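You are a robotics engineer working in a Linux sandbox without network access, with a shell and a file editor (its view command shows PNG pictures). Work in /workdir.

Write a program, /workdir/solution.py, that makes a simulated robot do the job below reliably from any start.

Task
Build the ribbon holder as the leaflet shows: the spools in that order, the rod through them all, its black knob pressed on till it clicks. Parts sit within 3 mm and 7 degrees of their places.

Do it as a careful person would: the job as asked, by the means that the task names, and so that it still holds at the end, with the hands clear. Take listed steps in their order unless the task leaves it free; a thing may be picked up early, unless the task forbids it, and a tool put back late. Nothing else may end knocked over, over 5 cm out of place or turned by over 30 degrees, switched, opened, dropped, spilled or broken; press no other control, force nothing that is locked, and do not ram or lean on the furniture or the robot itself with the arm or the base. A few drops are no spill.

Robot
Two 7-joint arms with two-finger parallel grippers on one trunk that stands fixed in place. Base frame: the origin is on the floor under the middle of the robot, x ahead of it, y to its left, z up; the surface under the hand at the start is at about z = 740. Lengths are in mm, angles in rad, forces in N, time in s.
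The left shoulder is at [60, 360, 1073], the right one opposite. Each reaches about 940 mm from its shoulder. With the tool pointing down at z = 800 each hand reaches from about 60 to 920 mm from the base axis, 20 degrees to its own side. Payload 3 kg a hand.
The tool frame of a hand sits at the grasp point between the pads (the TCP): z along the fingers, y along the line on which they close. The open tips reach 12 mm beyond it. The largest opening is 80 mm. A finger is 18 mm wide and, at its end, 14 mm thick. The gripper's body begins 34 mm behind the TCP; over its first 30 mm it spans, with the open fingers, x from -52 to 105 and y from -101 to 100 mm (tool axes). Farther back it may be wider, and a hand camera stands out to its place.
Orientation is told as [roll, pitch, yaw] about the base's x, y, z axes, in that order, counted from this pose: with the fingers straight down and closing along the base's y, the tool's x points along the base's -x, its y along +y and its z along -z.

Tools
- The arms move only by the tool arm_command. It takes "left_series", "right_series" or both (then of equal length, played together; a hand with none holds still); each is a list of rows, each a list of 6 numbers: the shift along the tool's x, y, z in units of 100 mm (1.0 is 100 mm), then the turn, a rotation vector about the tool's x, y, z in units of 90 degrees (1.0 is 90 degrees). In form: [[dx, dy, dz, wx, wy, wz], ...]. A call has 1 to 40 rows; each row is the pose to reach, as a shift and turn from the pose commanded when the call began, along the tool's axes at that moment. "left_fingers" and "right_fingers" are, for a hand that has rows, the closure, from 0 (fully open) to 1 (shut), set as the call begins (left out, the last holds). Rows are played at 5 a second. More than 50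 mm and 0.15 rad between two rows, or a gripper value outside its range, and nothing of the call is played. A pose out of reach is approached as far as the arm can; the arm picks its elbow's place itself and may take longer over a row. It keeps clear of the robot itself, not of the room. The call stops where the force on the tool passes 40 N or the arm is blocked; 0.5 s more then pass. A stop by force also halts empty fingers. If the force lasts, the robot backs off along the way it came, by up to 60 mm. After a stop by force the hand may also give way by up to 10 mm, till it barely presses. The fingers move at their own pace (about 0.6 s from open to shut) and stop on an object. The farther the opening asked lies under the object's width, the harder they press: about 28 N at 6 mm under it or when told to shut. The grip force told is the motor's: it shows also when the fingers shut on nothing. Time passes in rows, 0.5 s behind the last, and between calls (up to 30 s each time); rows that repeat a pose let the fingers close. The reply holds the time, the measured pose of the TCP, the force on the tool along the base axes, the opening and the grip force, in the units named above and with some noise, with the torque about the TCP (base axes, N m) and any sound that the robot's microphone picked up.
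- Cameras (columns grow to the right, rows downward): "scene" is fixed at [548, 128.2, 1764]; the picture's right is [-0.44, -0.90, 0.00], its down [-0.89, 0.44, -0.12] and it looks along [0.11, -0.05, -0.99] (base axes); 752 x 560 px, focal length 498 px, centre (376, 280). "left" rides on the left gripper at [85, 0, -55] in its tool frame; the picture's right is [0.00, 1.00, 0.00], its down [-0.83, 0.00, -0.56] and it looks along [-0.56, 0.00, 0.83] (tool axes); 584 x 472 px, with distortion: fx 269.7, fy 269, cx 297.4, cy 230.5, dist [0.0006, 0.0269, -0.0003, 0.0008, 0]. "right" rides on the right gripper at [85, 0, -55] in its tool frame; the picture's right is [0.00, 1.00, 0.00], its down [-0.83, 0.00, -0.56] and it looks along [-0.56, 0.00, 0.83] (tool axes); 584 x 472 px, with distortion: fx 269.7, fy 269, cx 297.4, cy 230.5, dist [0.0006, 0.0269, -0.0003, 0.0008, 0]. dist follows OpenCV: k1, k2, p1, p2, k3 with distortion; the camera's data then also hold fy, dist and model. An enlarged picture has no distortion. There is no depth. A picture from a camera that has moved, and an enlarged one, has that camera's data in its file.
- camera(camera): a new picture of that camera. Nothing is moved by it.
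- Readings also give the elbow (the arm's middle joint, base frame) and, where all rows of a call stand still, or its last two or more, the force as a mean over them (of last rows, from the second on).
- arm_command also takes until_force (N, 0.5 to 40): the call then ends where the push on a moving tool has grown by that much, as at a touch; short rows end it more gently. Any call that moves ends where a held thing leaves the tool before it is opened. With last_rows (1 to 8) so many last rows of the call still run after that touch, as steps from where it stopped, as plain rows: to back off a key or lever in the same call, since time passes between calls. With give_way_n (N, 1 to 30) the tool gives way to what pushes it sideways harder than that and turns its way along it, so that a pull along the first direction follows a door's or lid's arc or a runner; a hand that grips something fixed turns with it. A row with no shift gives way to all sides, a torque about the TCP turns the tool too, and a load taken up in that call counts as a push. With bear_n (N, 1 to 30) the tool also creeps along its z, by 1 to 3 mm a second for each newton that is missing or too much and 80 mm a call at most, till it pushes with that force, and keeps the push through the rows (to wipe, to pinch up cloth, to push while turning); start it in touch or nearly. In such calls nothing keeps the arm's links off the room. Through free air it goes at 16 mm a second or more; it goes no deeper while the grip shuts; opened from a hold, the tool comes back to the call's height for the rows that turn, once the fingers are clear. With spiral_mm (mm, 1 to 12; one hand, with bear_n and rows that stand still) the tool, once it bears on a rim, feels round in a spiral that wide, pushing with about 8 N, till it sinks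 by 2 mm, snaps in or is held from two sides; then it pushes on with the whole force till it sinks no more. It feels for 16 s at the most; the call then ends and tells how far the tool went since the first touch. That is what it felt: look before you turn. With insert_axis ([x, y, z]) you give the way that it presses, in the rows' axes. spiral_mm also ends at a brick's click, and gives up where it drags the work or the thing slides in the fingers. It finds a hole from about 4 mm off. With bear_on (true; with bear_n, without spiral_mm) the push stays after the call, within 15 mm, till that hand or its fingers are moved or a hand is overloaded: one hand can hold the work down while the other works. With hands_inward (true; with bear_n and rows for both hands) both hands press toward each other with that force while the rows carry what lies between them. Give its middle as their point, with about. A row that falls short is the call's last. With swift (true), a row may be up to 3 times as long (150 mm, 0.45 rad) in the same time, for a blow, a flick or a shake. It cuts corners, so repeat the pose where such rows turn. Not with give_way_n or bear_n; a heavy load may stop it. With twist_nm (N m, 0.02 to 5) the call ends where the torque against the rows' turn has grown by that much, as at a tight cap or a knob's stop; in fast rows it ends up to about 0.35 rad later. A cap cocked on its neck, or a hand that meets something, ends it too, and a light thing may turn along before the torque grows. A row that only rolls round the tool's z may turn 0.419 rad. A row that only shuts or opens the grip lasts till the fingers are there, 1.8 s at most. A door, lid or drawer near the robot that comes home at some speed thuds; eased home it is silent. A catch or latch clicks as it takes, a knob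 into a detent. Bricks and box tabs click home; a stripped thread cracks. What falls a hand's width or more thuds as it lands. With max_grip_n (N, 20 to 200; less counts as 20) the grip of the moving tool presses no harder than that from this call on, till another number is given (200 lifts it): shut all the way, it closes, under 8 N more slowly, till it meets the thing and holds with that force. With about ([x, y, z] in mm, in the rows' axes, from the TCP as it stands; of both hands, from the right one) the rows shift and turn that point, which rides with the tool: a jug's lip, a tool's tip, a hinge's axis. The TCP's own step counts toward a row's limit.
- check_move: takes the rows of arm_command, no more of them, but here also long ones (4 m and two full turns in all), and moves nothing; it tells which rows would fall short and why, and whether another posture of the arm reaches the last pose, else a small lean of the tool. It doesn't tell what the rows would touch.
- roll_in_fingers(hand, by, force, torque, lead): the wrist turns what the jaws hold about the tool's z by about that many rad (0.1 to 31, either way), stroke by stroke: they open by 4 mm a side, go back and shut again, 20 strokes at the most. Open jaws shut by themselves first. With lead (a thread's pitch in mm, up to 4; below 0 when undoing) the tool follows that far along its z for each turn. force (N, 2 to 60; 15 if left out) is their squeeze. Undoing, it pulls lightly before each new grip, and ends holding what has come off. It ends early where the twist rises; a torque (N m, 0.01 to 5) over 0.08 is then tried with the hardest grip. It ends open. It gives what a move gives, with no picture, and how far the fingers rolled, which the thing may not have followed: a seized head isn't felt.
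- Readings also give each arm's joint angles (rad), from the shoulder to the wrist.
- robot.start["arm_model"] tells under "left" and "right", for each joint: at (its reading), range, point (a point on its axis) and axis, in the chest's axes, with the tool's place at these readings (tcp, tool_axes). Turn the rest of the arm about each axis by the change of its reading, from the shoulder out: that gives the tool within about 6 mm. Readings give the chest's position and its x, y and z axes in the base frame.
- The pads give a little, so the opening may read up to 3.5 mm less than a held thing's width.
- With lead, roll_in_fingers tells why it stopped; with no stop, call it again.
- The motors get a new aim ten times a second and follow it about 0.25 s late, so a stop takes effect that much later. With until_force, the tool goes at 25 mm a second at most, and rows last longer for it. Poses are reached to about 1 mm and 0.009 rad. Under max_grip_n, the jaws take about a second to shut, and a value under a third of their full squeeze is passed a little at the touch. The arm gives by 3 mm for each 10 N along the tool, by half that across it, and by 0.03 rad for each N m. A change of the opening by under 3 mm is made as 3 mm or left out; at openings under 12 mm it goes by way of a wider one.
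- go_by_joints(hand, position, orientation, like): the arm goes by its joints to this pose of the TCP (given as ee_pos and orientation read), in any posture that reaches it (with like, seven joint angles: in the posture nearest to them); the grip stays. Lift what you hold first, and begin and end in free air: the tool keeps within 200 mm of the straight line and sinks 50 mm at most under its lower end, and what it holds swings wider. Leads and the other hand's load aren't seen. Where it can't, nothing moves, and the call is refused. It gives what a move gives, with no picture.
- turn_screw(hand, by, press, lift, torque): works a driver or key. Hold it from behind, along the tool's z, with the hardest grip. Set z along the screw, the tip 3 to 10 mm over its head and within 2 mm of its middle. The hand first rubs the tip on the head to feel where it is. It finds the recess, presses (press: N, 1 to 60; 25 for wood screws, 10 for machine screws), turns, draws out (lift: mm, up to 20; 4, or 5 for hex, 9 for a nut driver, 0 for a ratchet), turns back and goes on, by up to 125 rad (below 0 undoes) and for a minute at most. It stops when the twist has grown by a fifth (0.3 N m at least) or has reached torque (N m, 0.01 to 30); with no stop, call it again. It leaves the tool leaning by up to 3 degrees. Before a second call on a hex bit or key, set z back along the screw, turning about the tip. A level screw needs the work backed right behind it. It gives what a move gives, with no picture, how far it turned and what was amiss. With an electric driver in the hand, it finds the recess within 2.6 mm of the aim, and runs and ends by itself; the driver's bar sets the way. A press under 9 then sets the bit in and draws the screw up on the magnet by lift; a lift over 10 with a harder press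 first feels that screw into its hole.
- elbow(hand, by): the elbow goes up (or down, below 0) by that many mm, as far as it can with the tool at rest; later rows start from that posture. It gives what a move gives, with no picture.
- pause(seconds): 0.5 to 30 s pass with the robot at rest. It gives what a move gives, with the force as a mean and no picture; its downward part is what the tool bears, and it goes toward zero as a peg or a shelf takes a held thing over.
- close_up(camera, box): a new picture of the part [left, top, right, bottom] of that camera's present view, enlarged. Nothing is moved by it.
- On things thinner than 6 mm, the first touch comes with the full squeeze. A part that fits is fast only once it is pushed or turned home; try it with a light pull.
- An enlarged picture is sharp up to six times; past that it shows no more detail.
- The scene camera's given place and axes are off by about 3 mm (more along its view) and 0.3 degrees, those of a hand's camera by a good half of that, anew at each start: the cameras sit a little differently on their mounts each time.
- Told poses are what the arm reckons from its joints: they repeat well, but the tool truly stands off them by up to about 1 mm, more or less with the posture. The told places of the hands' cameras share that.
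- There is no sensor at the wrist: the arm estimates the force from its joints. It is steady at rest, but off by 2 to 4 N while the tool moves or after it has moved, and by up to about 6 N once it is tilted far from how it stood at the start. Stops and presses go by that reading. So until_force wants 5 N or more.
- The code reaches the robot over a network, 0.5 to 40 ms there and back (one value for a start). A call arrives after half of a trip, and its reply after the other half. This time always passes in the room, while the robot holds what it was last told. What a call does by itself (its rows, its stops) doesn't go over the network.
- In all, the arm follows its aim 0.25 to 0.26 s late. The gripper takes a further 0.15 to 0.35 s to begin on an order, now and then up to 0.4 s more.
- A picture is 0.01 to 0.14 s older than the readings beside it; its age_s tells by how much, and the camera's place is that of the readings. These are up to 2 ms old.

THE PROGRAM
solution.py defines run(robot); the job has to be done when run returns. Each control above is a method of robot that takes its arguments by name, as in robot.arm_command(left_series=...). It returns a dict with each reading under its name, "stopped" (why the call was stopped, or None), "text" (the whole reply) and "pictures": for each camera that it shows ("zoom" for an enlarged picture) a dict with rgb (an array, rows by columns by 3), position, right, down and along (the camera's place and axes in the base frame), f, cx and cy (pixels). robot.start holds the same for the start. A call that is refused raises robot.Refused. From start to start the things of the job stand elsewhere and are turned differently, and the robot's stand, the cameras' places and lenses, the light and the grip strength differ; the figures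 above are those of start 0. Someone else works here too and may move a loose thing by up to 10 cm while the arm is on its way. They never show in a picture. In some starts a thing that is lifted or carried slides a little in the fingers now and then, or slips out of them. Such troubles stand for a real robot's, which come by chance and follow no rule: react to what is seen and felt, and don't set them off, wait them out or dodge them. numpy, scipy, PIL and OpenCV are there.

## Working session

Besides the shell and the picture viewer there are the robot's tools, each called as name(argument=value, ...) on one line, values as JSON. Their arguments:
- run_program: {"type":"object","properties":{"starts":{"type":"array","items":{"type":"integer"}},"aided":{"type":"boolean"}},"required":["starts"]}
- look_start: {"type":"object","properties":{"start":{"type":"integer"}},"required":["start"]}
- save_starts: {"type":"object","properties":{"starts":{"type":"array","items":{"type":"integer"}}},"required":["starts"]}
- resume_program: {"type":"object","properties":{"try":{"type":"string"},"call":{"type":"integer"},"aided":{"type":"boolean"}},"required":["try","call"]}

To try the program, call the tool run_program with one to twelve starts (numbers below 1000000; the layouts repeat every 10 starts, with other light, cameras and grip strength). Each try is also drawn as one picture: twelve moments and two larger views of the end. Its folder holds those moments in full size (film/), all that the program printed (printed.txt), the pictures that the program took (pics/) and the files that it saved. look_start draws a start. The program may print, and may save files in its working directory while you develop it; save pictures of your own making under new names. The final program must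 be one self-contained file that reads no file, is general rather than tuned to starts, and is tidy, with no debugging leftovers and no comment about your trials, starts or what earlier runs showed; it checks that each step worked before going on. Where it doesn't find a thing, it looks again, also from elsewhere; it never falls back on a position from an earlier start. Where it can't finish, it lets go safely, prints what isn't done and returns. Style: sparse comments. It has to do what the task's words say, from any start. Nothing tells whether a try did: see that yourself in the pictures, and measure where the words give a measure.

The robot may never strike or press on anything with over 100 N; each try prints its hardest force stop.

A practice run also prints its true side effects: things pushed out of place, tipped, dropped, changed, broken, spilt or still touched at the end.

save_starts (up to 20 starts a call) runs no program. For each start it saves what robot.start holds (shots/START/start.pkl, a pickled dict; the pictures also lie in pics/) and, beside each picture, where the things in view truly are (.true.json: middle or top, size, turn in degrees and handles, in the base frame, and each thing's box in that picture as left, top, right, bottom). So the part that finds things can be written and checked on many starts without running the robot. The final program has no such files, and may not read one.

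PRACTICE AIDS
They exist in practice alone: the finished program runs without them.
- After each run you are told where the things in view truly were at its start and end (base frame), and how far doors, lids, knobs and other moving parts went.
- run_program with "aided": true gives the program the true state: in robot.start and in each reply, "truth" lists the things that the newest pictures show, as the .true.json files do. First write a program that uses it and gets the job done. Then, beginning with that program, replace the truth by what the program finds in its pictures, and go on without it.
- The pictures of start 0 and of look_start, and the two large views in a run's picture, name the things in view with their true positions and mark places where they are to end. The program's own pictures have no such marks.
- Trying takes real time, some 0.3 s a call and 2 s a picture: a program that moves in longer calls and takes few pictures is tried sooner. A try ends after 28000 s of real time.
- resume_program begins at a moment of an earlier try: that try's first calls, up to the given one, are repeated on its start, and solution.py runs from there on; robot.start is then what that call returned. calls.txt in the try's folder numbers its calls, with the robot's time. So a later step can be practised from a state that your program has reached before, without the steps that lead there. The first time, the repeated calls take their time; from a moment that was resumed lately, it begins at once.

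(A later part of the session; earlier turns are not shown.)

View /tmp/a.png

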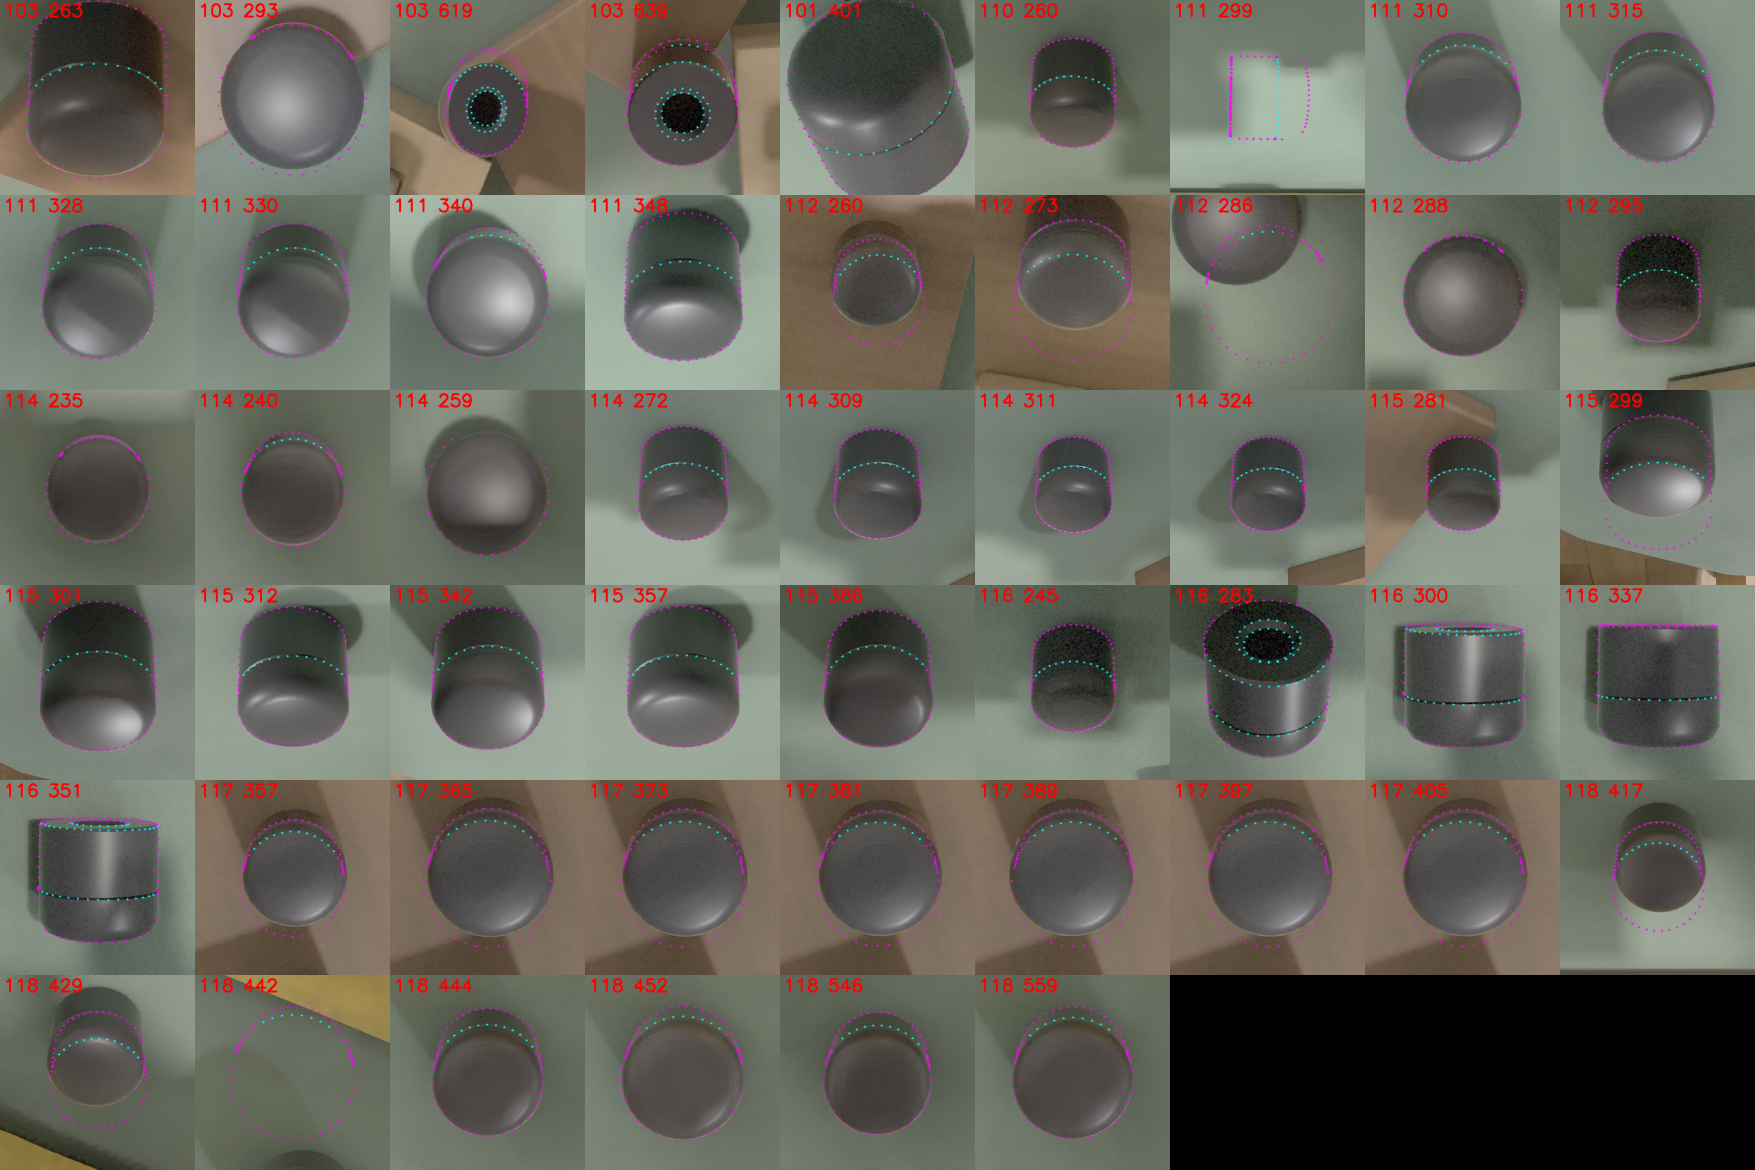

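```bash
cd /workdir && wc -l dev/src/*.py && cat dev/src/10_geometry.py dev/src/20_vision.py
```

```text
  263 dev/src/10_geometry.py
  199 dev/src/20_vision.py
  136 dev/src/25_search.py
  213 dev/src/30_arm.py
  214 dev/src/35_bench.py
  201 dev/src/40_plan.py
  134 dev/src/45_site.py
  270 dev/src/50_handle.py
  273 dev/src/60_job.py
 1903 total
"""Builds the ribbon holder: base, end panels, spools, rod, knob and top rail."""
from contextlib import suppress

import cv2
import numpy as np
from scipy import ndimage, optimize
from scipy.spatial.transform import Rotation

TABLE = 740.0
X, Y, Z = np.eye(3)
DOWN = np.diag([-1.0, 1.0, -1.0])


class Trouble(Exception):
    """A step did not work and may be tried anew."""


class OutOfReach(Trouble):
    """An arm fell short without touching anything."""


def attempt(action, *arguments):
    try:
        action(*arguments)
    except Exception as why:
        print(f"{type(why).__name__}: {why}")
        return False
    return True


# ---------------------------------------------------------------- poses

def norm(v):
    return np.linalg.norm(v, axis=-1)


def unit(v):
    v = np.asarray(v, float)
    return v / np.maximum(norm(v), 1e-9)[..., None]


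def shift(x=0.0, y=0.0, z=0.0):
    T = np.eye(4)
    T[:3, 3] = x, y, z
    return T


def turn(axis, degrees):
    T = np.eye(4)
    T[:3, :3] = Rotation.from_rotvec(np.radians(degrees) * np.asarray(axis, float)).as_matrix()
    return T


def pose(position, axes):
    T = shift(*position)
    T[:3, :3] = axes[:3, :3]
    return T


def inv(T):
    return np.linalg.inv(T)


def apply(T, points):
    return np.asarray(points, float) @ np.swapaxes(T[..., :3, :3], -1, -2) + (
        T[..., None, :3, 3] if T.ndim > 2 else T[:3, 3])


def rotvec(R):
    return Rotation.from_matrix(R[..., :3, :3]).as_rotvec()


def angle(a, b):
    return np.degrees(np.arccos(np.clip(np.sum(unit(a) * unit(b), -1), -1, 1)))


def heading(v):
    return np.degrees(np.arctan2(v[..., 1], v[..., 0]))


def wrap(degrees):
    return (degrees + 180) % 360 - 180


def between(a, b, t):
    return pose(a[:3, 3] + t * (b[:3, 3] - a[:3, 3]), turn(rotvec(b @ inv(a)), np.degrees(t)) @ a)


def gap(a, b):
    """Distance and angle between two poses."""
    return norm(a[:3, 3] - b[:3, 3]), np.degrees(norm(rotvec(a @ inv(b))))


def tool(yaw=0.0, tilt=0.0):
    """Fingers down, then tilted about the closing line; above 0 the camera's side goes up."""
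    return turn(Z, yaw) @ pose((0, 0, 0), DOWN) @ turn(Y, tilt)


def aligned(T, own, to):
    """T turned about its origin the shortest way, so that its direction `own` becomes `to`."""
    v = T[:3, :3] @ own
    return pose(T[:3, 3], turn(unit(np.cross(v, to)), angle(v, to)) @ T)


# ---------------------------------------------------------------- shapes

class Shape:
    """Boxes and drums (about z), with the edges that a camera sees on them."""

    def __init__(self, *colours):
        self.colours = colours
        self.boxes, self.drums, self.rims, self.sides = [], [], [], []
        self.points, self.tangents = np.zeros((0, 3)), np.zeros((0, 3))

    def line(self, a, b):
        a, b = np.array(a, float), np.array(b, float)
        n = max(2, int(norm(b - a) / 3))
        t = (np.arange(n)[:, None] + 1) / (n + 1)
        self.points = np.vstack([self.points, a + t * (b - a)])
        self.tangents = np.vstack([self.tangents, np.tile(unit(b - a), (n, 1))])
        return self

    def frame(self, x, half_x, half_y, z):
        c = [(x + i * half_x, j * half_y, z) for i, j in ((1, 1), (-1, 1), (-1, -1), (1, -1))]
        for k in range(4):
            self.line(c[k - 1], c[k])
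        return self

    def solid(self, lo, hi):
        self.boxes.append((np.array(lo, float), np.array(hi, float)))
        return self

    def box(self, x, half_x, half_y, half_z):
        self.solid((x - half_x, -half_y, -half_z), (x + half_x, half_y, half_z))
        half_x, half_y, half_z = half_x - BEVEL, half_y - BEVEL, half_z - BEVEL
        for i in (-1, 1):
            self.frame(x, half_x, half_y, i * half_z)
            for j in (-1, 1):
                self.line((x + i * half_x, j * half_y, -half_z), (x + i * half_x, j * half_y, half_z))
        return self

    def mortise(self, x, half_x, half_y, z, chamfer):
        self.frame(x, half_x + chamfer, half_y + chamfer, z)
        return self.frame(x, half_x, half_y, z - np.sign(z) * chamfer)

    def ring(self, x, radius, z):
        a = np.linspace(0, 2 * np.pi, int(3 * radius) + 6, endpoint=False)
        out = np.stack([np.cos(a), np.sin(a), 0 * a], -1)
        self.points = np.vstack([self.points, out * radius + (x, 0, z)])
        self.tangents = np.vstack([self.tangents, np.cross(Z, out)])
        return self

    def drum(self, radius, z0, z1, round0=0.0, round1=0.0):
        self.drums.append((radius, z0 + round0 * (round0 > 1), z1 - round1 * (round1 > 1)))
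        self.sides.append((radius, z0 + round0, z1 - round1))
        for z, fillet, way in ((z0, round0, -1), (z1, round1, 1)):
            if fillet:
                self.rims.append((radius - fillet, z - way * fillet, fillet, way))
            for a in np.radians((25, 55, 90) if fillet > 1 else ()):
                ends = sorted(((z0 + z1) / 2, z - way * fillet * (1 - np.sin(a))))
                self.drums.append((radius - fillet * (1 - np.cos(a)), *ends))
        return self

    def hulls(self):
        """The corners of each convex piece."""
        a = np.linspace(0, 2 * np.pi, 16, endpoint=False)
        out = [np.array([(x, y, z) for x in (lo[0], hi[0]) for y in (lo[1], hi[1]) for z in (lo[2], hi[2])])
               for lo, hi in self.boxes]
        return out + [np.vstack([np.stack([r * np.cos(a), r * np.sin(a), 0 * a + z], -1) for z in ends])
                      for r, *ends in self.drums]

    def corners(self):
        return np.vstack(self.hulls())

    def middle(self):
        return (self.corners().min(0) + self.corners().max(0)) / 2

    def hit(self, eye, rays):
        """How far each unit ray runs before it meets the shape."""
        best = np.full(len(rays), np.inf)
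        rays = np.where(np.abs(rays) < 1e-9, 1e-9, rays)
        spans = []
        for lo, hi in self.boxes:
            a, b = (lo - eye) / rays, (hi - eye) / rays
            spans.append((np.minimum(a, b).max(1), np.maximum(a, b).min(1)))
        for radius, z0, z1 in self.drums:
            flat = np.sum(rays[:, :2] ** 2, 1)
            middle = -(rays[:, :2] @ eye[..., :2].T if eye.ndim == 1 else np.sum(rays * eye * (X + Y), 1)) / flat
            square = middle ** 2 - (np.sum(eye[..., :2] ** 2, -1) - radius ** 2) / flat
            half = np.where(square > 0, np.sqrt(np.abs(square)), -1)
            a, b = (z0 - eye[..., 2]) / rays[:, 2], (z1 - eye[..., 2]) / rays[:, 2]
            spans.append((np.maximum(middle - half, np.minimum(a, b)), np.minimum(middle + half, np.maximum(a, b))))
        for enter, leave in spans:
            best = np.where((enter < leave) & (enter > 0), np.minimum(best, enter), best)
        return best

    def contour(self, eye):
        """Edge points seen from `eye`, their normals, and which of them lie on the outline."""
        P = [self.points]
        N = [unit(np.cross(self.tangents, self.points - eye))]
        for radius, z, fillet, way in self.rims:
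            a = np.linspace(0, 2 * np.pi, int(3 * radius) + 14, endpoint=False)
            out = np.stack([np.cos(a), np.sin(a), 0 * a], -1)
            p = out * radius + z * Z
            n = unit(np.cross(np.cross(Z, out), p - eye))
            n *= np.sign(np.sum(n * out, 1) + 1e-9)[:, None]
            keep = (n[:, 2] * way > 0) | (fillet < 1)
            P.append((p + fillet * np.where((n[:, 2] * way > 0)[:, None], n, (out + way * Z) * 0.7))[keep])
            N.append(n[keep])
        for radius, z0, z1 in self.sides:
            if norm(eye[:2]) > radius:
                z = np.linspace(z0, z1, int((z1 - z0) / 2.5) + 3)[1:-1, None]
                for s in (-1, 1):
                    a = np.arctan2(eye[1], eye[0]) + s * np.arccos(radius / norm(eye[:2]))
                    out = np.array([np.cos(a), np.sin(a), 0])
                    P.append(out * radius + z * Z)
                    N.append(np.tile(out, (len(z), 1)))
        P, N = np.vstack(P), np.vstack(N)
        seen = self.hit(eye, unit(P - eye)) > norm(P - eye) - 2.5
        P, N = P[seen], N[seen]
        ahead, behind = (np.isinf(self.hit(eye, unit(P + s * N - eye))) for s in (1.0, -1.0))
        return P, np.where((behind & ~ahead)[:, None], -N, N), ahead ^ behind


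BEVEL = 0.1
PITCH, SLOT, AXIS = 29.0, 83.5, 27.0
SPOOL_COLOURS = ("red", "yellow", "green", "blue", "pink")


def make_shapes():
    base = Shape("wood", "yellow").box(0, 104, 46, 11).line((-100, -32, 11), (100, -32, 11))
    for k in range(-2, 3):
        base.mortise(k * PITCH, 11.5, 18, 11, 1.2)
    panel = Shape("white").box(-7, 39, 24, 6).box(39, 7, 10.2, 6)
    rail = Shape("wood").box(0, 100, 17, 6)
    for s in (-1, 1):
        base.mortise(s * SLOT, 6.1, 24.1, 11, 1.1)
        panel.ring(-18, 5.9, 6 * s).ring(-18, 4.4, 4.5 * s)
        for side in (-6, 6):
            rail.mortise(s * SLOT, 6.4, 10.4, side, 1.5)
    shapes = {"base": base, "panel": panel, "rail": rail,
              "rod": Shape("rod").drum(11, -9, 9, 4.0, 0.6).drum(4, 9, 202, 0, 1.5),
              "knob": Shape("black").drum(11, -10, 10, 0.6, 4.2).ring(0, 11, 2).ring(0, 5.4, -10).ring(0, 4.2, -9),
              "parts board": Shape("board").box(0, 140, 110, 4), "reel board": Shape("board").box(0, 90, 90, 7.5)}
    for colour in SPOOL_COLOURS:
        spool = Shape(colour).drum(25, -11, -9.4, 0.5, 0.5).drum(25, 9.4, 11, 0.5, 0.5).drum(24, -9.4, 9.4)
        for s in (-11, 11):
            spool.ring(0, 13.5, s).ring(0, 8.2, s)
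        shapes[colour] = spool
    return shapes


SHAPES = make_shapes()


def hand_shape(opening):
    hand = Shape().solid((-21, -102, -112), (21, 102, -34)).solid((-53, -17, -82), (-27, 17, -44))
    hand.drums.append((48, -290, -110))
    for s in (-1, 1):
        for x, y0, y1, z0, z1 in ((10, -0.7, 16, -7, 13), (11, 7, 22, -15, -5), (12, 10, 27, -34, -14)):
            y = sorted((s * (opening / 2 + y0), s * (opening / 2 + y1)))
            hand.solid((-x, y[0], z0), (x, y[1], z1))
    return hand


# ---------------------------------------------------------------- seeing

# log(red / green) and log(blue / green) from white, and log(green) from the table's
COLOURS = {"table": (-0.19, -0.13, 0.0), "wood": (0.15, -0.30, 0.33), "board": (0.25, -0.24, -0.23),
           "rod": (0.30, -0.42, -0.1), "white": (0.0, 0.0, 0.58), "black": (0.0, 0.03, -0.8),
           "red": (1.15, 0.0, -0.8), "yellow": (0.19, -1.2, 0.3), "green": (-0.68, -0.64, 0.0),
           "blue": (-0.5, 0.64, -0.35), "pink": (0.63, 0.32, -0.1)}


def log_colour(rgb):
    L = np.log(np.asarray(rgb, np.float32) + 4)
    return np.stack([L[..., 0] - L[..., 1], L[..., 2] - L[..., 1], L[..., 1]], -1)


def white_of(rgb):
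    """A camera's colour cast and brightness, from the green table in its picture."""
    F = log_colour(cv2.GaussianBlur(rgb, (0, 0), 1.5)).reshape(-1, 3)
    green = (np.abs(F[:, 0] + F[:, 1] + 0.36) < 0.15) & (np.abs(F[:, 0] - F[:, 1]) < 0.5) & (F[:, 2] > 3.7)
    if green.mean() < 0.01:
        raise Trouble("the table is not in view")
    return np.median(F[green], 0) - np.float32(COLOURS["table"])


def misfit(F, name, by_brightness=False):
    """Squared distance of colours from a named one, in spreads."""
    a, b, light = COLOURS[name]
    size = np.hypot(a, b)
    along = np.array([a, b]) / size if size > 0.1 else np.array([1.0, 0.0])
    da, db = F[..., 0] - a, F[..., 1] - b
    far = ((da * along[0] + db * along[1]) / (0.06 + 0.27 * size)) ** 2
    far += ((db * along[0] - da * along[1]) / (0.06 + 0.12 * size)) ** 2
    dl = F[..., 2] - light
    if name == "black":
        return far * 0.4 + (np.maximum(dl, 0) / 0.35) ** 2
    if by_brightness:
        if name in ("table", "board"):
            dl = np.maximum(dl, dl / 2.5)
        return far + (dl / (0.2 + 0.4 * max(size - 0.4, 0) ** 0.5)) ** 2
    return far + (np.minimum(dl + 1.0, 0) / 0.3) ** 2 * (name == "white")


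class View:
    """A picture with its camera's pose and the robot's parts that may hide things in it."""

    def __init__(self, picture, T, white, blockers=()):
        self.rgb = picture["rgb"].astype(np.float32)
        self.f, self.fy = picture["f"], picture.get("fy", picture["f"])
        self.cx, self.cy, self.dist = picture["cx"], picture["cy"], picture.get("dist")
        self.T, self.white, self.blockers = T, white, list(blockers)
        self.blurred, self.classes = {}, None

    @property
    def eye(self):
        return self.T[:3, 3]

    def project(self, points):
        d = (points - self.eye) @ self.T[:3, :3]
        depth = np.maximum(d[..., 2], 1e-3)
        x, y = np.clip(d[..., 0] / depth, -9, 9), np.clip(d[..., 1] / depth, -9, 9)
        if self.dist is not None:
            k1, k2, p1, p2, k3 = self.dist
            r = np.minimum(x * x + y * y, 3)
            g = 1 + k1 * r + k2 * r * r + k3 * r ** 3
            x, y = x * g + 2 * p1 * x * y + p2 * (r + 2 * x * x), y * g + p1 * (r + 2 * y * y) + 2 * p2 * x * y
        return np.stack([self.cx - 0.5 + self.f * x, self.cy - 0.5 + self.fy * y], -1).astype(np.float32)

    def sees(self, points, others=(), margin=3):
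        uv = self.project(points)
        ok = np.all((uv > margin) & (uv < np.array(self.rgb.shape[1::-1]) - 1 - margin), -1)
        for shape, T in self.blockers + list(others):
            local = apply(inv(T), np.vstack([self.eye, points]))
            ok &= shape.hit(local[0], unit(local[1:] - local[0])) > norm(points - self.eye) - 2.5
        return ok

    def sample(self, points, image=None):
        uv = self.project(points)
        return cv2.remap(self.rgb if image is None else image, uv[..., 0], uv[..., 1], cv2.INTER_LINEAR,
                         borderMode=cv2.BORDER_REPLICATE)

    def smooth(self, pixels):
        key = round(2 * np.log2(max(pixels, 0.7)))
        if key not in self.blurred:
            self.blurred[key] = cv2.GaussianBlur(self.rgb, (0, 0), 2 ** (key / 2))
        return self.blurred[key]

    def colour(self, rgb):
        return log_colour(rgb) - self.white

    def chance(self, *names):
        """For each pixel, how likely it shows one of these colours."""
        if self.classes is None:
            F = self.colour(self.smooth(0.7))
            odds = {name: np.exp(-0.5 * misfit(F, name, True)) for name in COLOURS}
            total = sum(odds.values()) + 0.003
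            self.classes = {name: (p / total).astype(np.float32) for name, p in odds.items()}
        return sum(self.classes[name] for name in names)

    def edges(self, shape, T, span, others):
        """For each contour point: the offsets of the strongest picture edges near it, and their weights."""
        P, N, outer = shape.contour(apply(inv(T), self.eye))
        P, N = apply(T, P), N @ T[:3, :3].T
        keep = self.sees(P, others) & self.sees(P + N, others) & self.sees(P - N, others)
        P, N, outer = P[keep], N[keep], outer[keep]
        if not len(P):
            return P, N, np.zeros((0, 4)), np.zeros((0, 4)), outer, np.zeros(0)
        pixel = float(np.median((P - self.eye) @ self.T[:3, 2])) / self.f
        step = max(0.6 * pixel, span / 24, 0.15)
        side = int(np.ceil(max(3.0 * pixel, 2.5 * step, 0.6) / step))
        count = int(span / step) + side + 2
        s = np.arange(-count, count + 1) * step
        along = unit(np.cross(N, P - self.eye))
        image = self.smooth(step / pixel)
        rgb = sum(self.sample(P[:, None] + N[:, None] * s[:, None] + k * along[:, None], image)
                  for k in (-0.9, -0.45, 0, 0.45, 0.9)) / 5
        slope = norm(rgb[:, 2:] - rgb[:, :-2])
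        level = ndimage.uniform_filter1d(norm(rgb), 2 * side + 1, axis=1)[:, 1:-1] + 25
        inner = slice(side, slope.shape[1] - side)
        g, before, after = (np.roll(slope, k, 1)[:, inner] for k in (0, 1, -1))
        offset = s[1:-1][inner] + step * np.clip(0.5 * (before - after) / np.minimum(before + after - 2 * g, -1e-6), -1, 1)
        contrast = (norm(rgb[:, 2 * side:] - rgb[:, :-2 * side])[:, 1:-1] + g * side) / 2 / level[:, inner]
        F = self.colour(rgb)
        own = np.max([np.exp(-0.5 * misfit(F, name) / 2) for name in shape.colours], 0)[:, 1:-1]
        inside, outside = own[:, :-2 * side], own[:, 2 * side:]
        gate = np.where(outer[:, None], (0.1 + 0.9 * inside) * (1 - 0.5 * outside),
                        0.1 + 0.9 * np.maximum(inside, outside))
        weight = ((g >= before) & (g > after)) * gate * contrast ** 2 / (contrast ** 2 + 0.1 ** 2)
        top = np.argsort(-weight, 1)[:, :4]
        return (P, N, np.take_along_axis(offset, top, 1), np.take_along_axis(weight, top, 1), outer,
                np.full(len(P), pixel))


def fit(pieces, prior, views, spread, others=(), reach=8.0, axes=np.eye(3), start=None):
    """The pose at which the pieces' edges lie on the pictures' edges, and the share of them that does.

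    `spread` is the doubt of `prior`: three shifts (mm) and three turns (degrees) along `axes`.
    """
    both = np.kron(np.eye(2), axes)
    stiffness = both @ np.diag(1 / np.r_[spread[:3], np.radians(spread[3:])] ** 2) @ both.T
    T = prior if start is None else start
    stages = [(s, s / 3) for s in (16, 11, 8, 5.5, 4, 2.7) if s <= reach] + [(2, 0.6), (1.6, 0.4), (1.6, 0.3)]
    for span, blur in stages:
        found = []
        for view in views:
            for k, (shape, local) in enumerate(pieces):
                rest = [(s, T @ m) for j, (s, m) in enumerate(pieces) if j != k]
                found.append(view.edges(shape, T @ local, span, list(others) + rest))
        P, N, offset, weight, outer, pixel = (np.concatenate(v) for v in zip(*found))
        if len(P) < 8:
            return prior, 0.0
        J = np.hstack([N, np.cross(P - T[:3, 3], N)])
        away = np.r_[T[:3, 3] - prior[:3, 3], rotvec(T @ inv(prior))]
        x = np.zeros(6)
        for width in blur * np.array([1.3, 1.15, 1, 1, 0.85, 0.85, 0.7, 0.7]):
            width = np.hypot(width, 0.4 * pixel)
            pull = weight * np.exp(-0.5 * ((offset - (J @ x)[:, None]) / width[:, None]) ** 2)
            total = pull.sum(1)
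            trust = total / (total + 0.15) / (width + 0.5) ** 2
            target = (pull * offset).sum(1) / (total + 1e-9)
            x = np.linalg.solve(J.T @ (J * trust[:, None]) + stiffness, J.T @ (trust * target) - stiffness @ away)
        T = pose(T[:3, 3] + x[:3], turn(x[3:], np.degrees(1)) @ T)
    near = np.abs(offset - (J @ x)[:, None]) < 0.45 + 0.7 * pixel[:, None]
    matched = np.clip((weight * near).max(1) / 0.25, 0, 1)
    share = np.where(outer, 1.0, 0.4)
    return T, float(matched @ share / (share.sum() + 3))


def crispness(view, shape, T, others):
    """How sharply a picture shows a shape's edges just where they should be."""
    _, _, offset, weight, _, pixel = view.edges(shape, T, 1.0, others)
    close = np.exp(-0.5 * (offset / (0.12 + 0.4 * pixel[:, None])) ** 2)
    return float((weight * close).max(1, initial=0).sum() / (len(weight) + 10))


def alone(shape):
    return [(shape, np.eye(4))]


def camera_pose(picture):
    axes = np.column_stack([picture["right"], picture["down"], picture["along"]])
    return pose(picture["position"], Rotation.from_matrix(axes).as_matrix())


MOUNT = pose((85, 0, -55), turn(Y, -34.2) @ turn(Z, 90))


def true_mount(picture, white, opening):
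    """Where a hand's camera really sits, from the seams between its pads and fingers."""
    seams = Shape("black")
    for s in (-1, 1):
        for dz in (0.0, 1.0, 2.0):
            seams.line((9, s * (opening / 2 + 9.1), dz - 5), (9, s * (opening / 2 + 9.1), dz + 7))
            seams.line((dz - 8, s * (opening / 2 + 7.6), -5.5), (dz + 7, s * (opening / 2 + 7.6), -5.5))
    view = View(picture, MOUNT, white)
    spread = np.array([2, 2, 2, 0.15, 0.15, 0.15])
    T, share = max((fit(alone(seams), np.eye(4), [view], spread, reach=4, start=shift(0, y, z))
                    for y in (-2, 0, 2) for z in (-3, 0, 3)), key=lambda f: f[1])
    return inv(T) @ MOUNT, share
```

```bash
cd /workdir && cat dev/src/25_search.py dev/src/30_arm.py
```

```text
# ---------------------------------------------------------------- the table from above

CELL = 2.0
PLANE = np.stack(np.meshgrid(np.arange(400, 1240, CELL), np.arange(-880, 800, CELL), [TABLE + 10], indexing="ij"),
                 -1)[:, :, 0]
LYING = turn(Y, -90)
# how a part can rest, and the headings to try for that
RESTS = {"base": [(shift(), range(0, 180, 4))],
         "parts board": [(shift(), range(0, 180, 4))],
         "reel board": [(shift(), range(0, 90, 5))],
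         "panel": [(shift(), range(0, 360, 10)), (turn(X, 90), range(0, 360, 10)), (LYING, range(0, 180, 15))],
         "rail": [(shift(), range(0, 180, 4)), (turn(X, 90), range(0, 180, 3))],
         "rod": [(LYING, range(0, 360, 2))],
         "knob": [(shift(), [0]), (LYING, range(0, 360, 30))],
         **{colour: [(LYING, range(0, 180, 12)), (shift(), [0])] for colour in SPOOL_COLOURS}}


def cells(points):
    index = np.rint((points[..., :2] - PLANE[0, 0, :2]) / CELL).astype(int)
    return np.clip(index[..., 0], 0, PLANE.shape[0] - 1), np.clip(index[..., 1], 0, PLANE.shape[1] - 1)


def disc(radius):
    return cv2.getStructuringElement(cv2.MORPH_ELLIPSE, (2 * int(radius / CELL) + 1,) * 2)


def raised(heights, things):
    """The height map with these (shape, pose) pairs on it."""
    heights = heights.copy()
    for shape, T in things:
        i, j = cells(apply(T, shape.corners()))
        area = np.s_[max(i.min() - 1, 0):i.max() + 2, max(j.min() - 1, 0):j.max() + 2]
        eyes = PLANE[area].reshape(-1, 3) + 500 * Z
        drop = shape.hit(apply(inv(T), eyes), np.tile(-T[2, :3], (len(eyes), 1)))
        heights[area] = np.maximum(heights[area], (eyes[:, 2] - drop).reshape(heights[area].shape))
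    return heights


def underside(shape, T):
    """Points on the lower face of a shape."""
    corners = apply(T, shape.corners())
    lo, hi = corners.min(0), corners.max(0)
    eyes = np.stack(np.meshgrid(np.arange(lo[0], hi[0], 3.0), np.arange(lo[1], hi[1], 3.0), [lo[2] - 5]), -1)
    eyes = eyes.reshape(-1, 3)
    rise = shape.hit(apply(inv(T), eyes), np.tile(T[2, :3], (len(eyes), 1)))
    return np.vstack([corners, eyes[np.isfinite(rise)] + rise[np.isfinite(rise), None] * Z])


def rested(shape, T, heights, lean=0.25):
    """The pose in which a shape comes to rest from T on these heights."""
    P = underside(shape, T)
    middle = apply(T, shape.middle())
    rise = np.column_stack([np.ones(len(P)), P[:, 1] - middle[1], middle[0] - P[:, 0]])
    dz, ax, ay = optimize.linprog([1, 0, 0], -rise, P[:, 2] - heights[cells(P)],
                                  bounds=[(None, None), (-lean, lean), (-lean, lean)]).x
    return shift(*middle + dz * Z) @ turn((ax, ay, 0), np.degrees(1)) @ shift(*-middle) @ T


def silhouette(shape, T, eye, corner=PLANE[0, 0], size=PLANE.shape[:2]):
    """The cells of the plane that a shape covers for this eye."""
    mask = np.zeros(size, np.uint8)
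    for hull in shape.hulls():
        P = apply(T, hull)
        P = eye + (P - eye) * ((corner[2] - eye[2]) / np.minimum(P[:, 2:] - eye[2], -1))
        outline = cv2.convexHull(np.rint((P - corner)[:, 1::-1] / CELL * 16).astype(np.int32))
        cv2.fillConvexPoly(mask, outline, 1, shift=4)
    return mask


def seen_cells(view):
    coarse = PLANE[2::4, 2::4]
    return view.sees(coarse.reshape(-1, 3)).reshape(coarse.shape[:2]).repeat(4, 0).repeat(4, 1)


def guesses(view, kind, heights, allowed):
    """Rough poses of a part, from where its colour fills its outline and stays out of the rim round it."""
    shape = SHAPES[kind]
    evidence = np.clip((view.sample(PLANE, view.chance(*shape.colours)) - 0.3) / 0.3, 0, 1) * allowed
    middle = shape.middle()
    half = int(norm(shape.corners() - middle).max() / CELL) + 8
    least = 0.25 * min(silhouette(shape, shift(800, 0, TABLE) @ rest, np.array([800, 0, 2000])).sum()
                       for rest, _ in RESTS[kind])
    blobs = ndimage.label(cv2.dilate((evidence > 0.5).astype(np.uint8), disc(4)))[0]
    padded = np.pad(evidence, 2 * half)
    found = []
    for k, area in enumerate(ndimage.find_objects(blobs)):
        if evidence[area][blobs[area] == k + 1].sum() < least:
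            continue
        centre = PLANE[area].mean((0, 1))
        crop = padded[area[0].start + half:area[0].stop + 3 * half, area[1].start + half:area[1].stop + 3 * half]
        for rest, headings in RESTS[kind]:
            for yaw in headings:
                T = shift(*centre) @ turn(Z, yaw) @ rest @ shift(*-middle)
                T[2, 3] += min(np.median(heights[area]), TABLE + 22) - apply(T, shape.corners())[:, 2].min()
                mask = silhouette(shape, T, view.eye, centre - half * CELL * (X + Y), (2 * half + 1,) * 2)
                rim = cv2.dilate(mask, disc(6)) - mask
                pattern = (mask / max(mask.sum(), 1) - 1.2 * rim / max(rim.sum(), 1)).astype(np.float32)
                score = cv2.matchTemplate(crop, pattern, cv2.TM_CCORR)
                at = np.unravel_index(score.argmax(), score.shape)
                found.append((score.max(), shift(*PLANE[area][at] - centre) @ T))
    best = []
    for score, T in sorted(found, key=lambda f: -f[0]):
        if score > 0.2 and len(best) < 6 and not any(gap(T, U)[0] < 15 and gap(T, U)[1] < 25 for _, U in best):
            best.append((score, T))
    return best


def morph(mask, operation, radius):
    return cv2.morphologyEx(mask.astype(np.uint8), operation, disc(radius)) > 0


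def large(mask, area):
    blobs, count = ndimage.label(mask)
    return (ndimage.sum(mask, blobs, range(count + 1)) * CELL ** 2 > area)[blobs]


def read_table(view):
    """The cells of the table's top, those that are in sight, and the heights of other people's things."""
    seen = seen_cells(view)
    F = view.colour(view.sample(PLANE, view.smooth(1.0)))
    bare = morph((misfit(F, "table") < 1.4) & seen, cv2.MORPH_OPEN, 4)
    top = np.zeros_like(bare)
    top[ndimage.find_objects(large(morph(bare, cv2.MORPH_OPEN, 12), 30000).astype(int))[0]] = True
    wooden = view.sample(PLANE, view.chance("wood", "board", "rod")) > 0.5
    other = morph(top & seen & ~bare & ~wooden, cv2.MORPH_OPEN, 4)
    core = morph(large(morph(ndimage.binary_fill_holes(other), cv2.MORPH_OPEN, 34), 9000), cv2.MORPH_CLOSE, 30) & ~bare
    clutter = ndimage.binary_dilation(core, iterations=22, mask=core | other)
    white = view.sample(PLANE, view.chance("white"))
    heights = np.full(top.shape, TABLE, np.float32)
    blobs, count = ndimage.label(clutter)
    for blob in (blobs == k + 1 for k in range(count)):
        heap = np.minimum(20 + CELL * ndimage.distance_transform_edt(blob), 60)
        heights[blob] += 300 if white[blob].mean() > 0.25 else heap[blob]
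    return top, seen, heights


# ---------------------------------------------------------------- the robot

UPPER_ARM, FOREARM, ELBOW_SET, WRIST_SET, HAND = 316.0, 384.0, 82.5, 88.0, 207.0


def spin(axis, radians):
    return Rotation.from_rotvec(np.multiply.outer(radians, axis)).as_matrix()


class Arm:
    def __init__(self, rig, side):
        self.rig, self.side = rig, side
        self.outward = 1 if side == "left" else -1
        model = rig.reply["arm_model"][side]
        self.signs = np.where(np.arange(7) % 2, 1, -self.outward)
        self.limits = np.sort(np.array(model["range"]) * self.signs[:, None], 1)
        self.shoulder = np.array(rig.reply["chest position"]) + model["point"][0]
        self.home = shift(390, 430 * self.outward, 1000) @ tool()
        self.mount, self.white = MOUNT, None
        self.load = None

    def read(self, name):
        return np.array(self.rig.reply[f"{self.side}_{name}"], float)

    @property
    def T(self):
        return pose(self.read("ee_pos"), Rotation.from_euler("xyz", self.read("orientation")).as_matrix() @ DOWN)

    @property
    def joints(self):
        return self.read("joint angles") * self.signs

    @property
    def opening(self):
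        return float(self.read("gripper_width"))

    def blockers(self):
        """The hand and the links, as far as they hide things from cameras."""
        T, q = self.T, self.joints[6]
        wrist = apply(T, (WRIST_SET * np.cos(q), -WRIST_SET * np.sin(q), -HAND))
        out = [(hand_shape(self.opening), T)]
        for a, b in ((self.shoulder, self.read("elbow")), (self.read("elbow"), wrist)):
            link = Shape()
            link.drums.append((75, -60, norm(b - a) + 50))
            out.append((link, aligned(shift(*a), Z, b - a)))
        return out

    def stretch(self, poses):
        """By how much each tool pose lies beyond the arm's easy reach."""
        z = poses[..., :3, 2]
        wrist = poses[..., :3, 3] - HAND * z - self.shoulder
        return np.maximum(np.hypot(np.sum(wrist * z, -1), norm(np.cross(wrist, z)) - WRIST_SET) - 685, 0)

    def postures(self, poses):
        """For each tool pose: the most comfortable joint angles and their cost (inf: out of reach)."""
        lo, hi = self.limits.T.copy()
        lo[5] = 0.0
        q7 = np.arange(lo[6] + 0.12, hi[6] - 0.1, 0.035)
        x, y, z, p = (poses[:, :3, k] for k in range(4))
        x6 = x[:, None] * np.cos(q7)[:, None] - y[:, None] * np.sin(q7)[:, None]
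        y6 = np.cross(z[:, None], x6)
        d = (p - HAND * z - self.shoulder)[:, None] + WRIST_SET * x6
        a, b = np.hypot(UPPER_ARM, ELBOW_SET), np.hypot(FOREARM, ELBOW_SET)
        q4 = np.arctan(ELBOW_SET / UPPER_ARM) + np.arctan(ELBOW_SET / FOREARM) + np.arccos(
            np.clip((norm(d) ** 2 - a * a - b * b) / (2 * a * b), -1, 1))
        ex = ELBOW_SET * (np.cos(q4) - 1) - UPPER_ARM * np.sin(q4)
        sin5 = -np.sum(d * y6, -1) / ex
        i, j = np.nonzero((norm(d) < a + b - 4) & (np.abs(sin5) < 1))
        cost, joints = np.full(len(poses), np.inf), np.zeros((len(poses), 7))
        if not len(i):
            return cost, joints
        q5 = np.arcsin(sin5[i, j])
        q5, i, j = np.r_[q5, np.sign(q5) * np.pi - q5], np.r_[i, i], np.r_[j, j]
        d, x6, y6, z, q4, ex = d[i, j], x6[i, j], y6[i, j], z[i], q4[i, j], ex[i, j]
        ez = ELBOW_SET * np.sin(q4) + UPPER_ARM * np.cos(q4) + FOREARM
        q6 = (np.arctan2(ex * np.cos(q5), ez) - np.arctan2(np.sum(d * x6, -1), np.sum(d * z, -1))) % (2 * np.pi)
        R = np.stack([x6, y6, z], -1) @ spin(Y, -q6) @ spin(Z, -q5) @ spin(Y, -q4)
        way = np.sign(-R[:, 2, 0] + 1e-9)
        q = np.stack([np.arctan2(way * R[:, 1, 2], way * R[:, 0, 2]), way * np.arccos(np.clip(R[:, 2, 2], -1, 1)),
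                      np.arctan2(way * R[:, 2, 1], -way * R[:, 2, 0]), q4, q5, q6, q7[j]], -1)
        level = unit(np.cross(Z, d))
        swing = -self.outward * np.degrees(np.arctan2(np.sum(R[:, :, 1] * np.cross(unit(d), level), -1),
                                                      np.sum(R[:, :, 1] * level, -1)))
        room = np.minimum(q - lo, hi - q)
        each = (np.sum((np.maximum(0.5 - room, 0) / 0.25) ** 2, -1) + ((swing - 5) / 35) ** 2
                + (np.maximum(norm(d) - 680, 0) / 22) ** 2 + (q5 / 2.5) ** 2)
        each[(room.min(-1) < 0.1) | (swing < -50) | (swing > 65)] = np.inf
        order = np.argsort(-each)
        cost[i[order]], joints[i[order]] = each[order], q[order]
        return cost, joints

    def rows(self, path):
        local = inv(self.T) @ np.array(path)
        turns, last = rotvec(local), np.zeros(3)
        for k, v in enumerate(turns):
            last = turns[k] = min((v + n * 2 * np.pi * unit(v) for n in (0, -1, 1)), key=lambda w: norm(w - last))
        return np.hstack([local[:, :3, 3] / 100, turns / (np.pi / 2)]).tolist()

    def reaches(self, path):
        try:
            reply = self.rig.robot.check_move(**{f"{self.side}_series": self.rows(path)})
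        except self.rig.robot.Refused:
            return False
        return not any("fall short" in key for key in reply)

    def command(self, path, opening=None, **options):
        options[f"{self.side}_series"] = self.rows(path)
        if opening is not None:
            options[f"{self.side}_fingers"] = float(np.clip(1 - opening / 80, 0, 1))
        return self.rig.call("arm_command", **options)

    def steps(self, waypoints, pace):
        path, last = [], self.T
        for T in waypoints:
            distance, turned = gap(last, T)
            n = int(max(1, np.ceil(distance / pace), np.ceil(turned / 7.5)))
            path += [between(last, T, (k + 1) / n) for k in range(n)]
            last = T
        return path

    def move(self, *waypoints, opening=None, pace=35.0):
        """Through free air; any stop or shortfall is trouble."""
        path = self.steps(waypoints, pace)
        while path:
            count = len(path) if len(path) <= 40 else 30
            turned = np.cumsum([gap(a, b)[1] for a, b in zip([self.T] + path, path[:count])])
            count = int(np.sum(turned < 165))
            end, reply = path[count - 1], self.command(path[:count], opening)
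            if not reply["stopped"] and 3 < gap(self.T, end)[0] < 25:
                reply = self.command(self.steps([end], pace))
            if reply["stopped"]:
                raise Trouble(f"the {self.side} arm stopped on its way: {reply['stopped']}")
            if gap(self.T, end)[0] > 8 or gap(self.T, end)[1] > 5:
                raise OutOfReach(f"the {self.side} arm fell short")
            path, opening = path[count:], None

    def settle(self, T):
        """Moves to T, and takes out what the arm leaves over."""
        for _ in range(3):
            distance, turned = gap(self.T, T)
            if distance < 0.3 and turned < 0.15:
                break
            self.move(T, pace=20)

    def feel(self, T, force=8.0, pace=5.0):
        """Goes straight toward T until it meets something, and eases off there."""
        way = unit((T - self.T)[:3, 3])
        reply = self.command(self.steps([T], max(pace, gap(self.T, T)[0] / 39)), until_force=force)
        if not reply["stopped"] and (T - self.T)[:3, 3] @ way > 2.5:
            self.command([self.T @ inv(T) @ self.T])
        return reply

    def bear(self, path, way, force, **options):
        """Follows a path while it presses along `way`."""
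        return self.command(path, bear_n=force, insert_axis=(way @ self.T[:3, :3]).tolist(), **options)

    def worm(self, way, force, width=3.0):
        """Presses the held part along `way`, feeling round for its seat."""
        return self.bear([self.T] * 5, way, force, spiral_mm=width)

    def grip(self, opening):
        if self.command([self.T], opening)["stopped"]:
            self.command([self.T], opening)

    def swing(self, T, joints):
        angles = Rotation.from_matrix(T[:3, :3] @ DOWN).as_euler("xyz")
        reply = self.rig.call("go_by_joints", hand=self.side, position=T[:3, 3].tolist(),
                              orientation=angles.tolist(), like=(joints * self.signs).tolist())
        if reply["stopped"]:
            raise Trouble(f"the {self.side} arm stopped on its way: {reply['stopped']}")


class Rig:
    """The two arms and the three cameras."""

    def __init__(self, robot):
        self.robot, self.reply, self.sounds = robot, dict(robot.start), ""
        self.left, self.right = self.arms = [Arm(self, "left"), Arm(self, "right")]
        self.lenses = dict(robot.start["pictures"])
        self.scene_T, self.scene_white = camera_pose(self.lenses["scene"]), None

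    def call(self, name, **arguments):
        try:
            reply = getattr(self.robot, name)(**arguments)
        except self.robot.Refused as why:
            raise Trouble(f"{name} was refused: {why}")
        self.reply.update(reply)
        self.sounds += str(reply.get("heard", ""))
        return reply

    def squeeze(self, force):
        """Both hands press toward each other."""
        still = [[0.0] * 6] * 12
        self.call("arm_command", left_series=still, right_series=still, bear_n=force, hands_inward=True)

    def other(self, arm):
        return self.left if arm is self.right else self.right

    def view(self, arm=None, points=None):
        """A picture from an arm's camera, or the scene's; enlarged on `points` if given."""
        camera = arm.side if arm else "scene"
        T, white = (arm.T @ arm.mount, arm.white) if arm else (self.scene_T, self.scene_white)
        blockers = self.left.blockers() + self.right.blockers()
        if points is None:
            return View(self.call("camera", camera=camera)["pictures"][camera], T, white, blockers)
        size = np.array(self.lenses[camera]["rgb"].shape[1::-1])
        uv = np.clip(View(self.lenses[camera], T, white).project(points), 0, size)
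        half = size / 2 * np.clip(np.max(np.ptp(uv, axis=0) / size), 1 / 6, 1)
        middle = np.clip((uv.min(0) + uv.max(0)) / 2, half, size - half)
        box = np.round(np.r_[middle - half, middle + half]).astype(int).tolist()
        return View(self.call("close_up", camera=camera, box=box)["pictures"]["zoom"], T, white, blockers)
```

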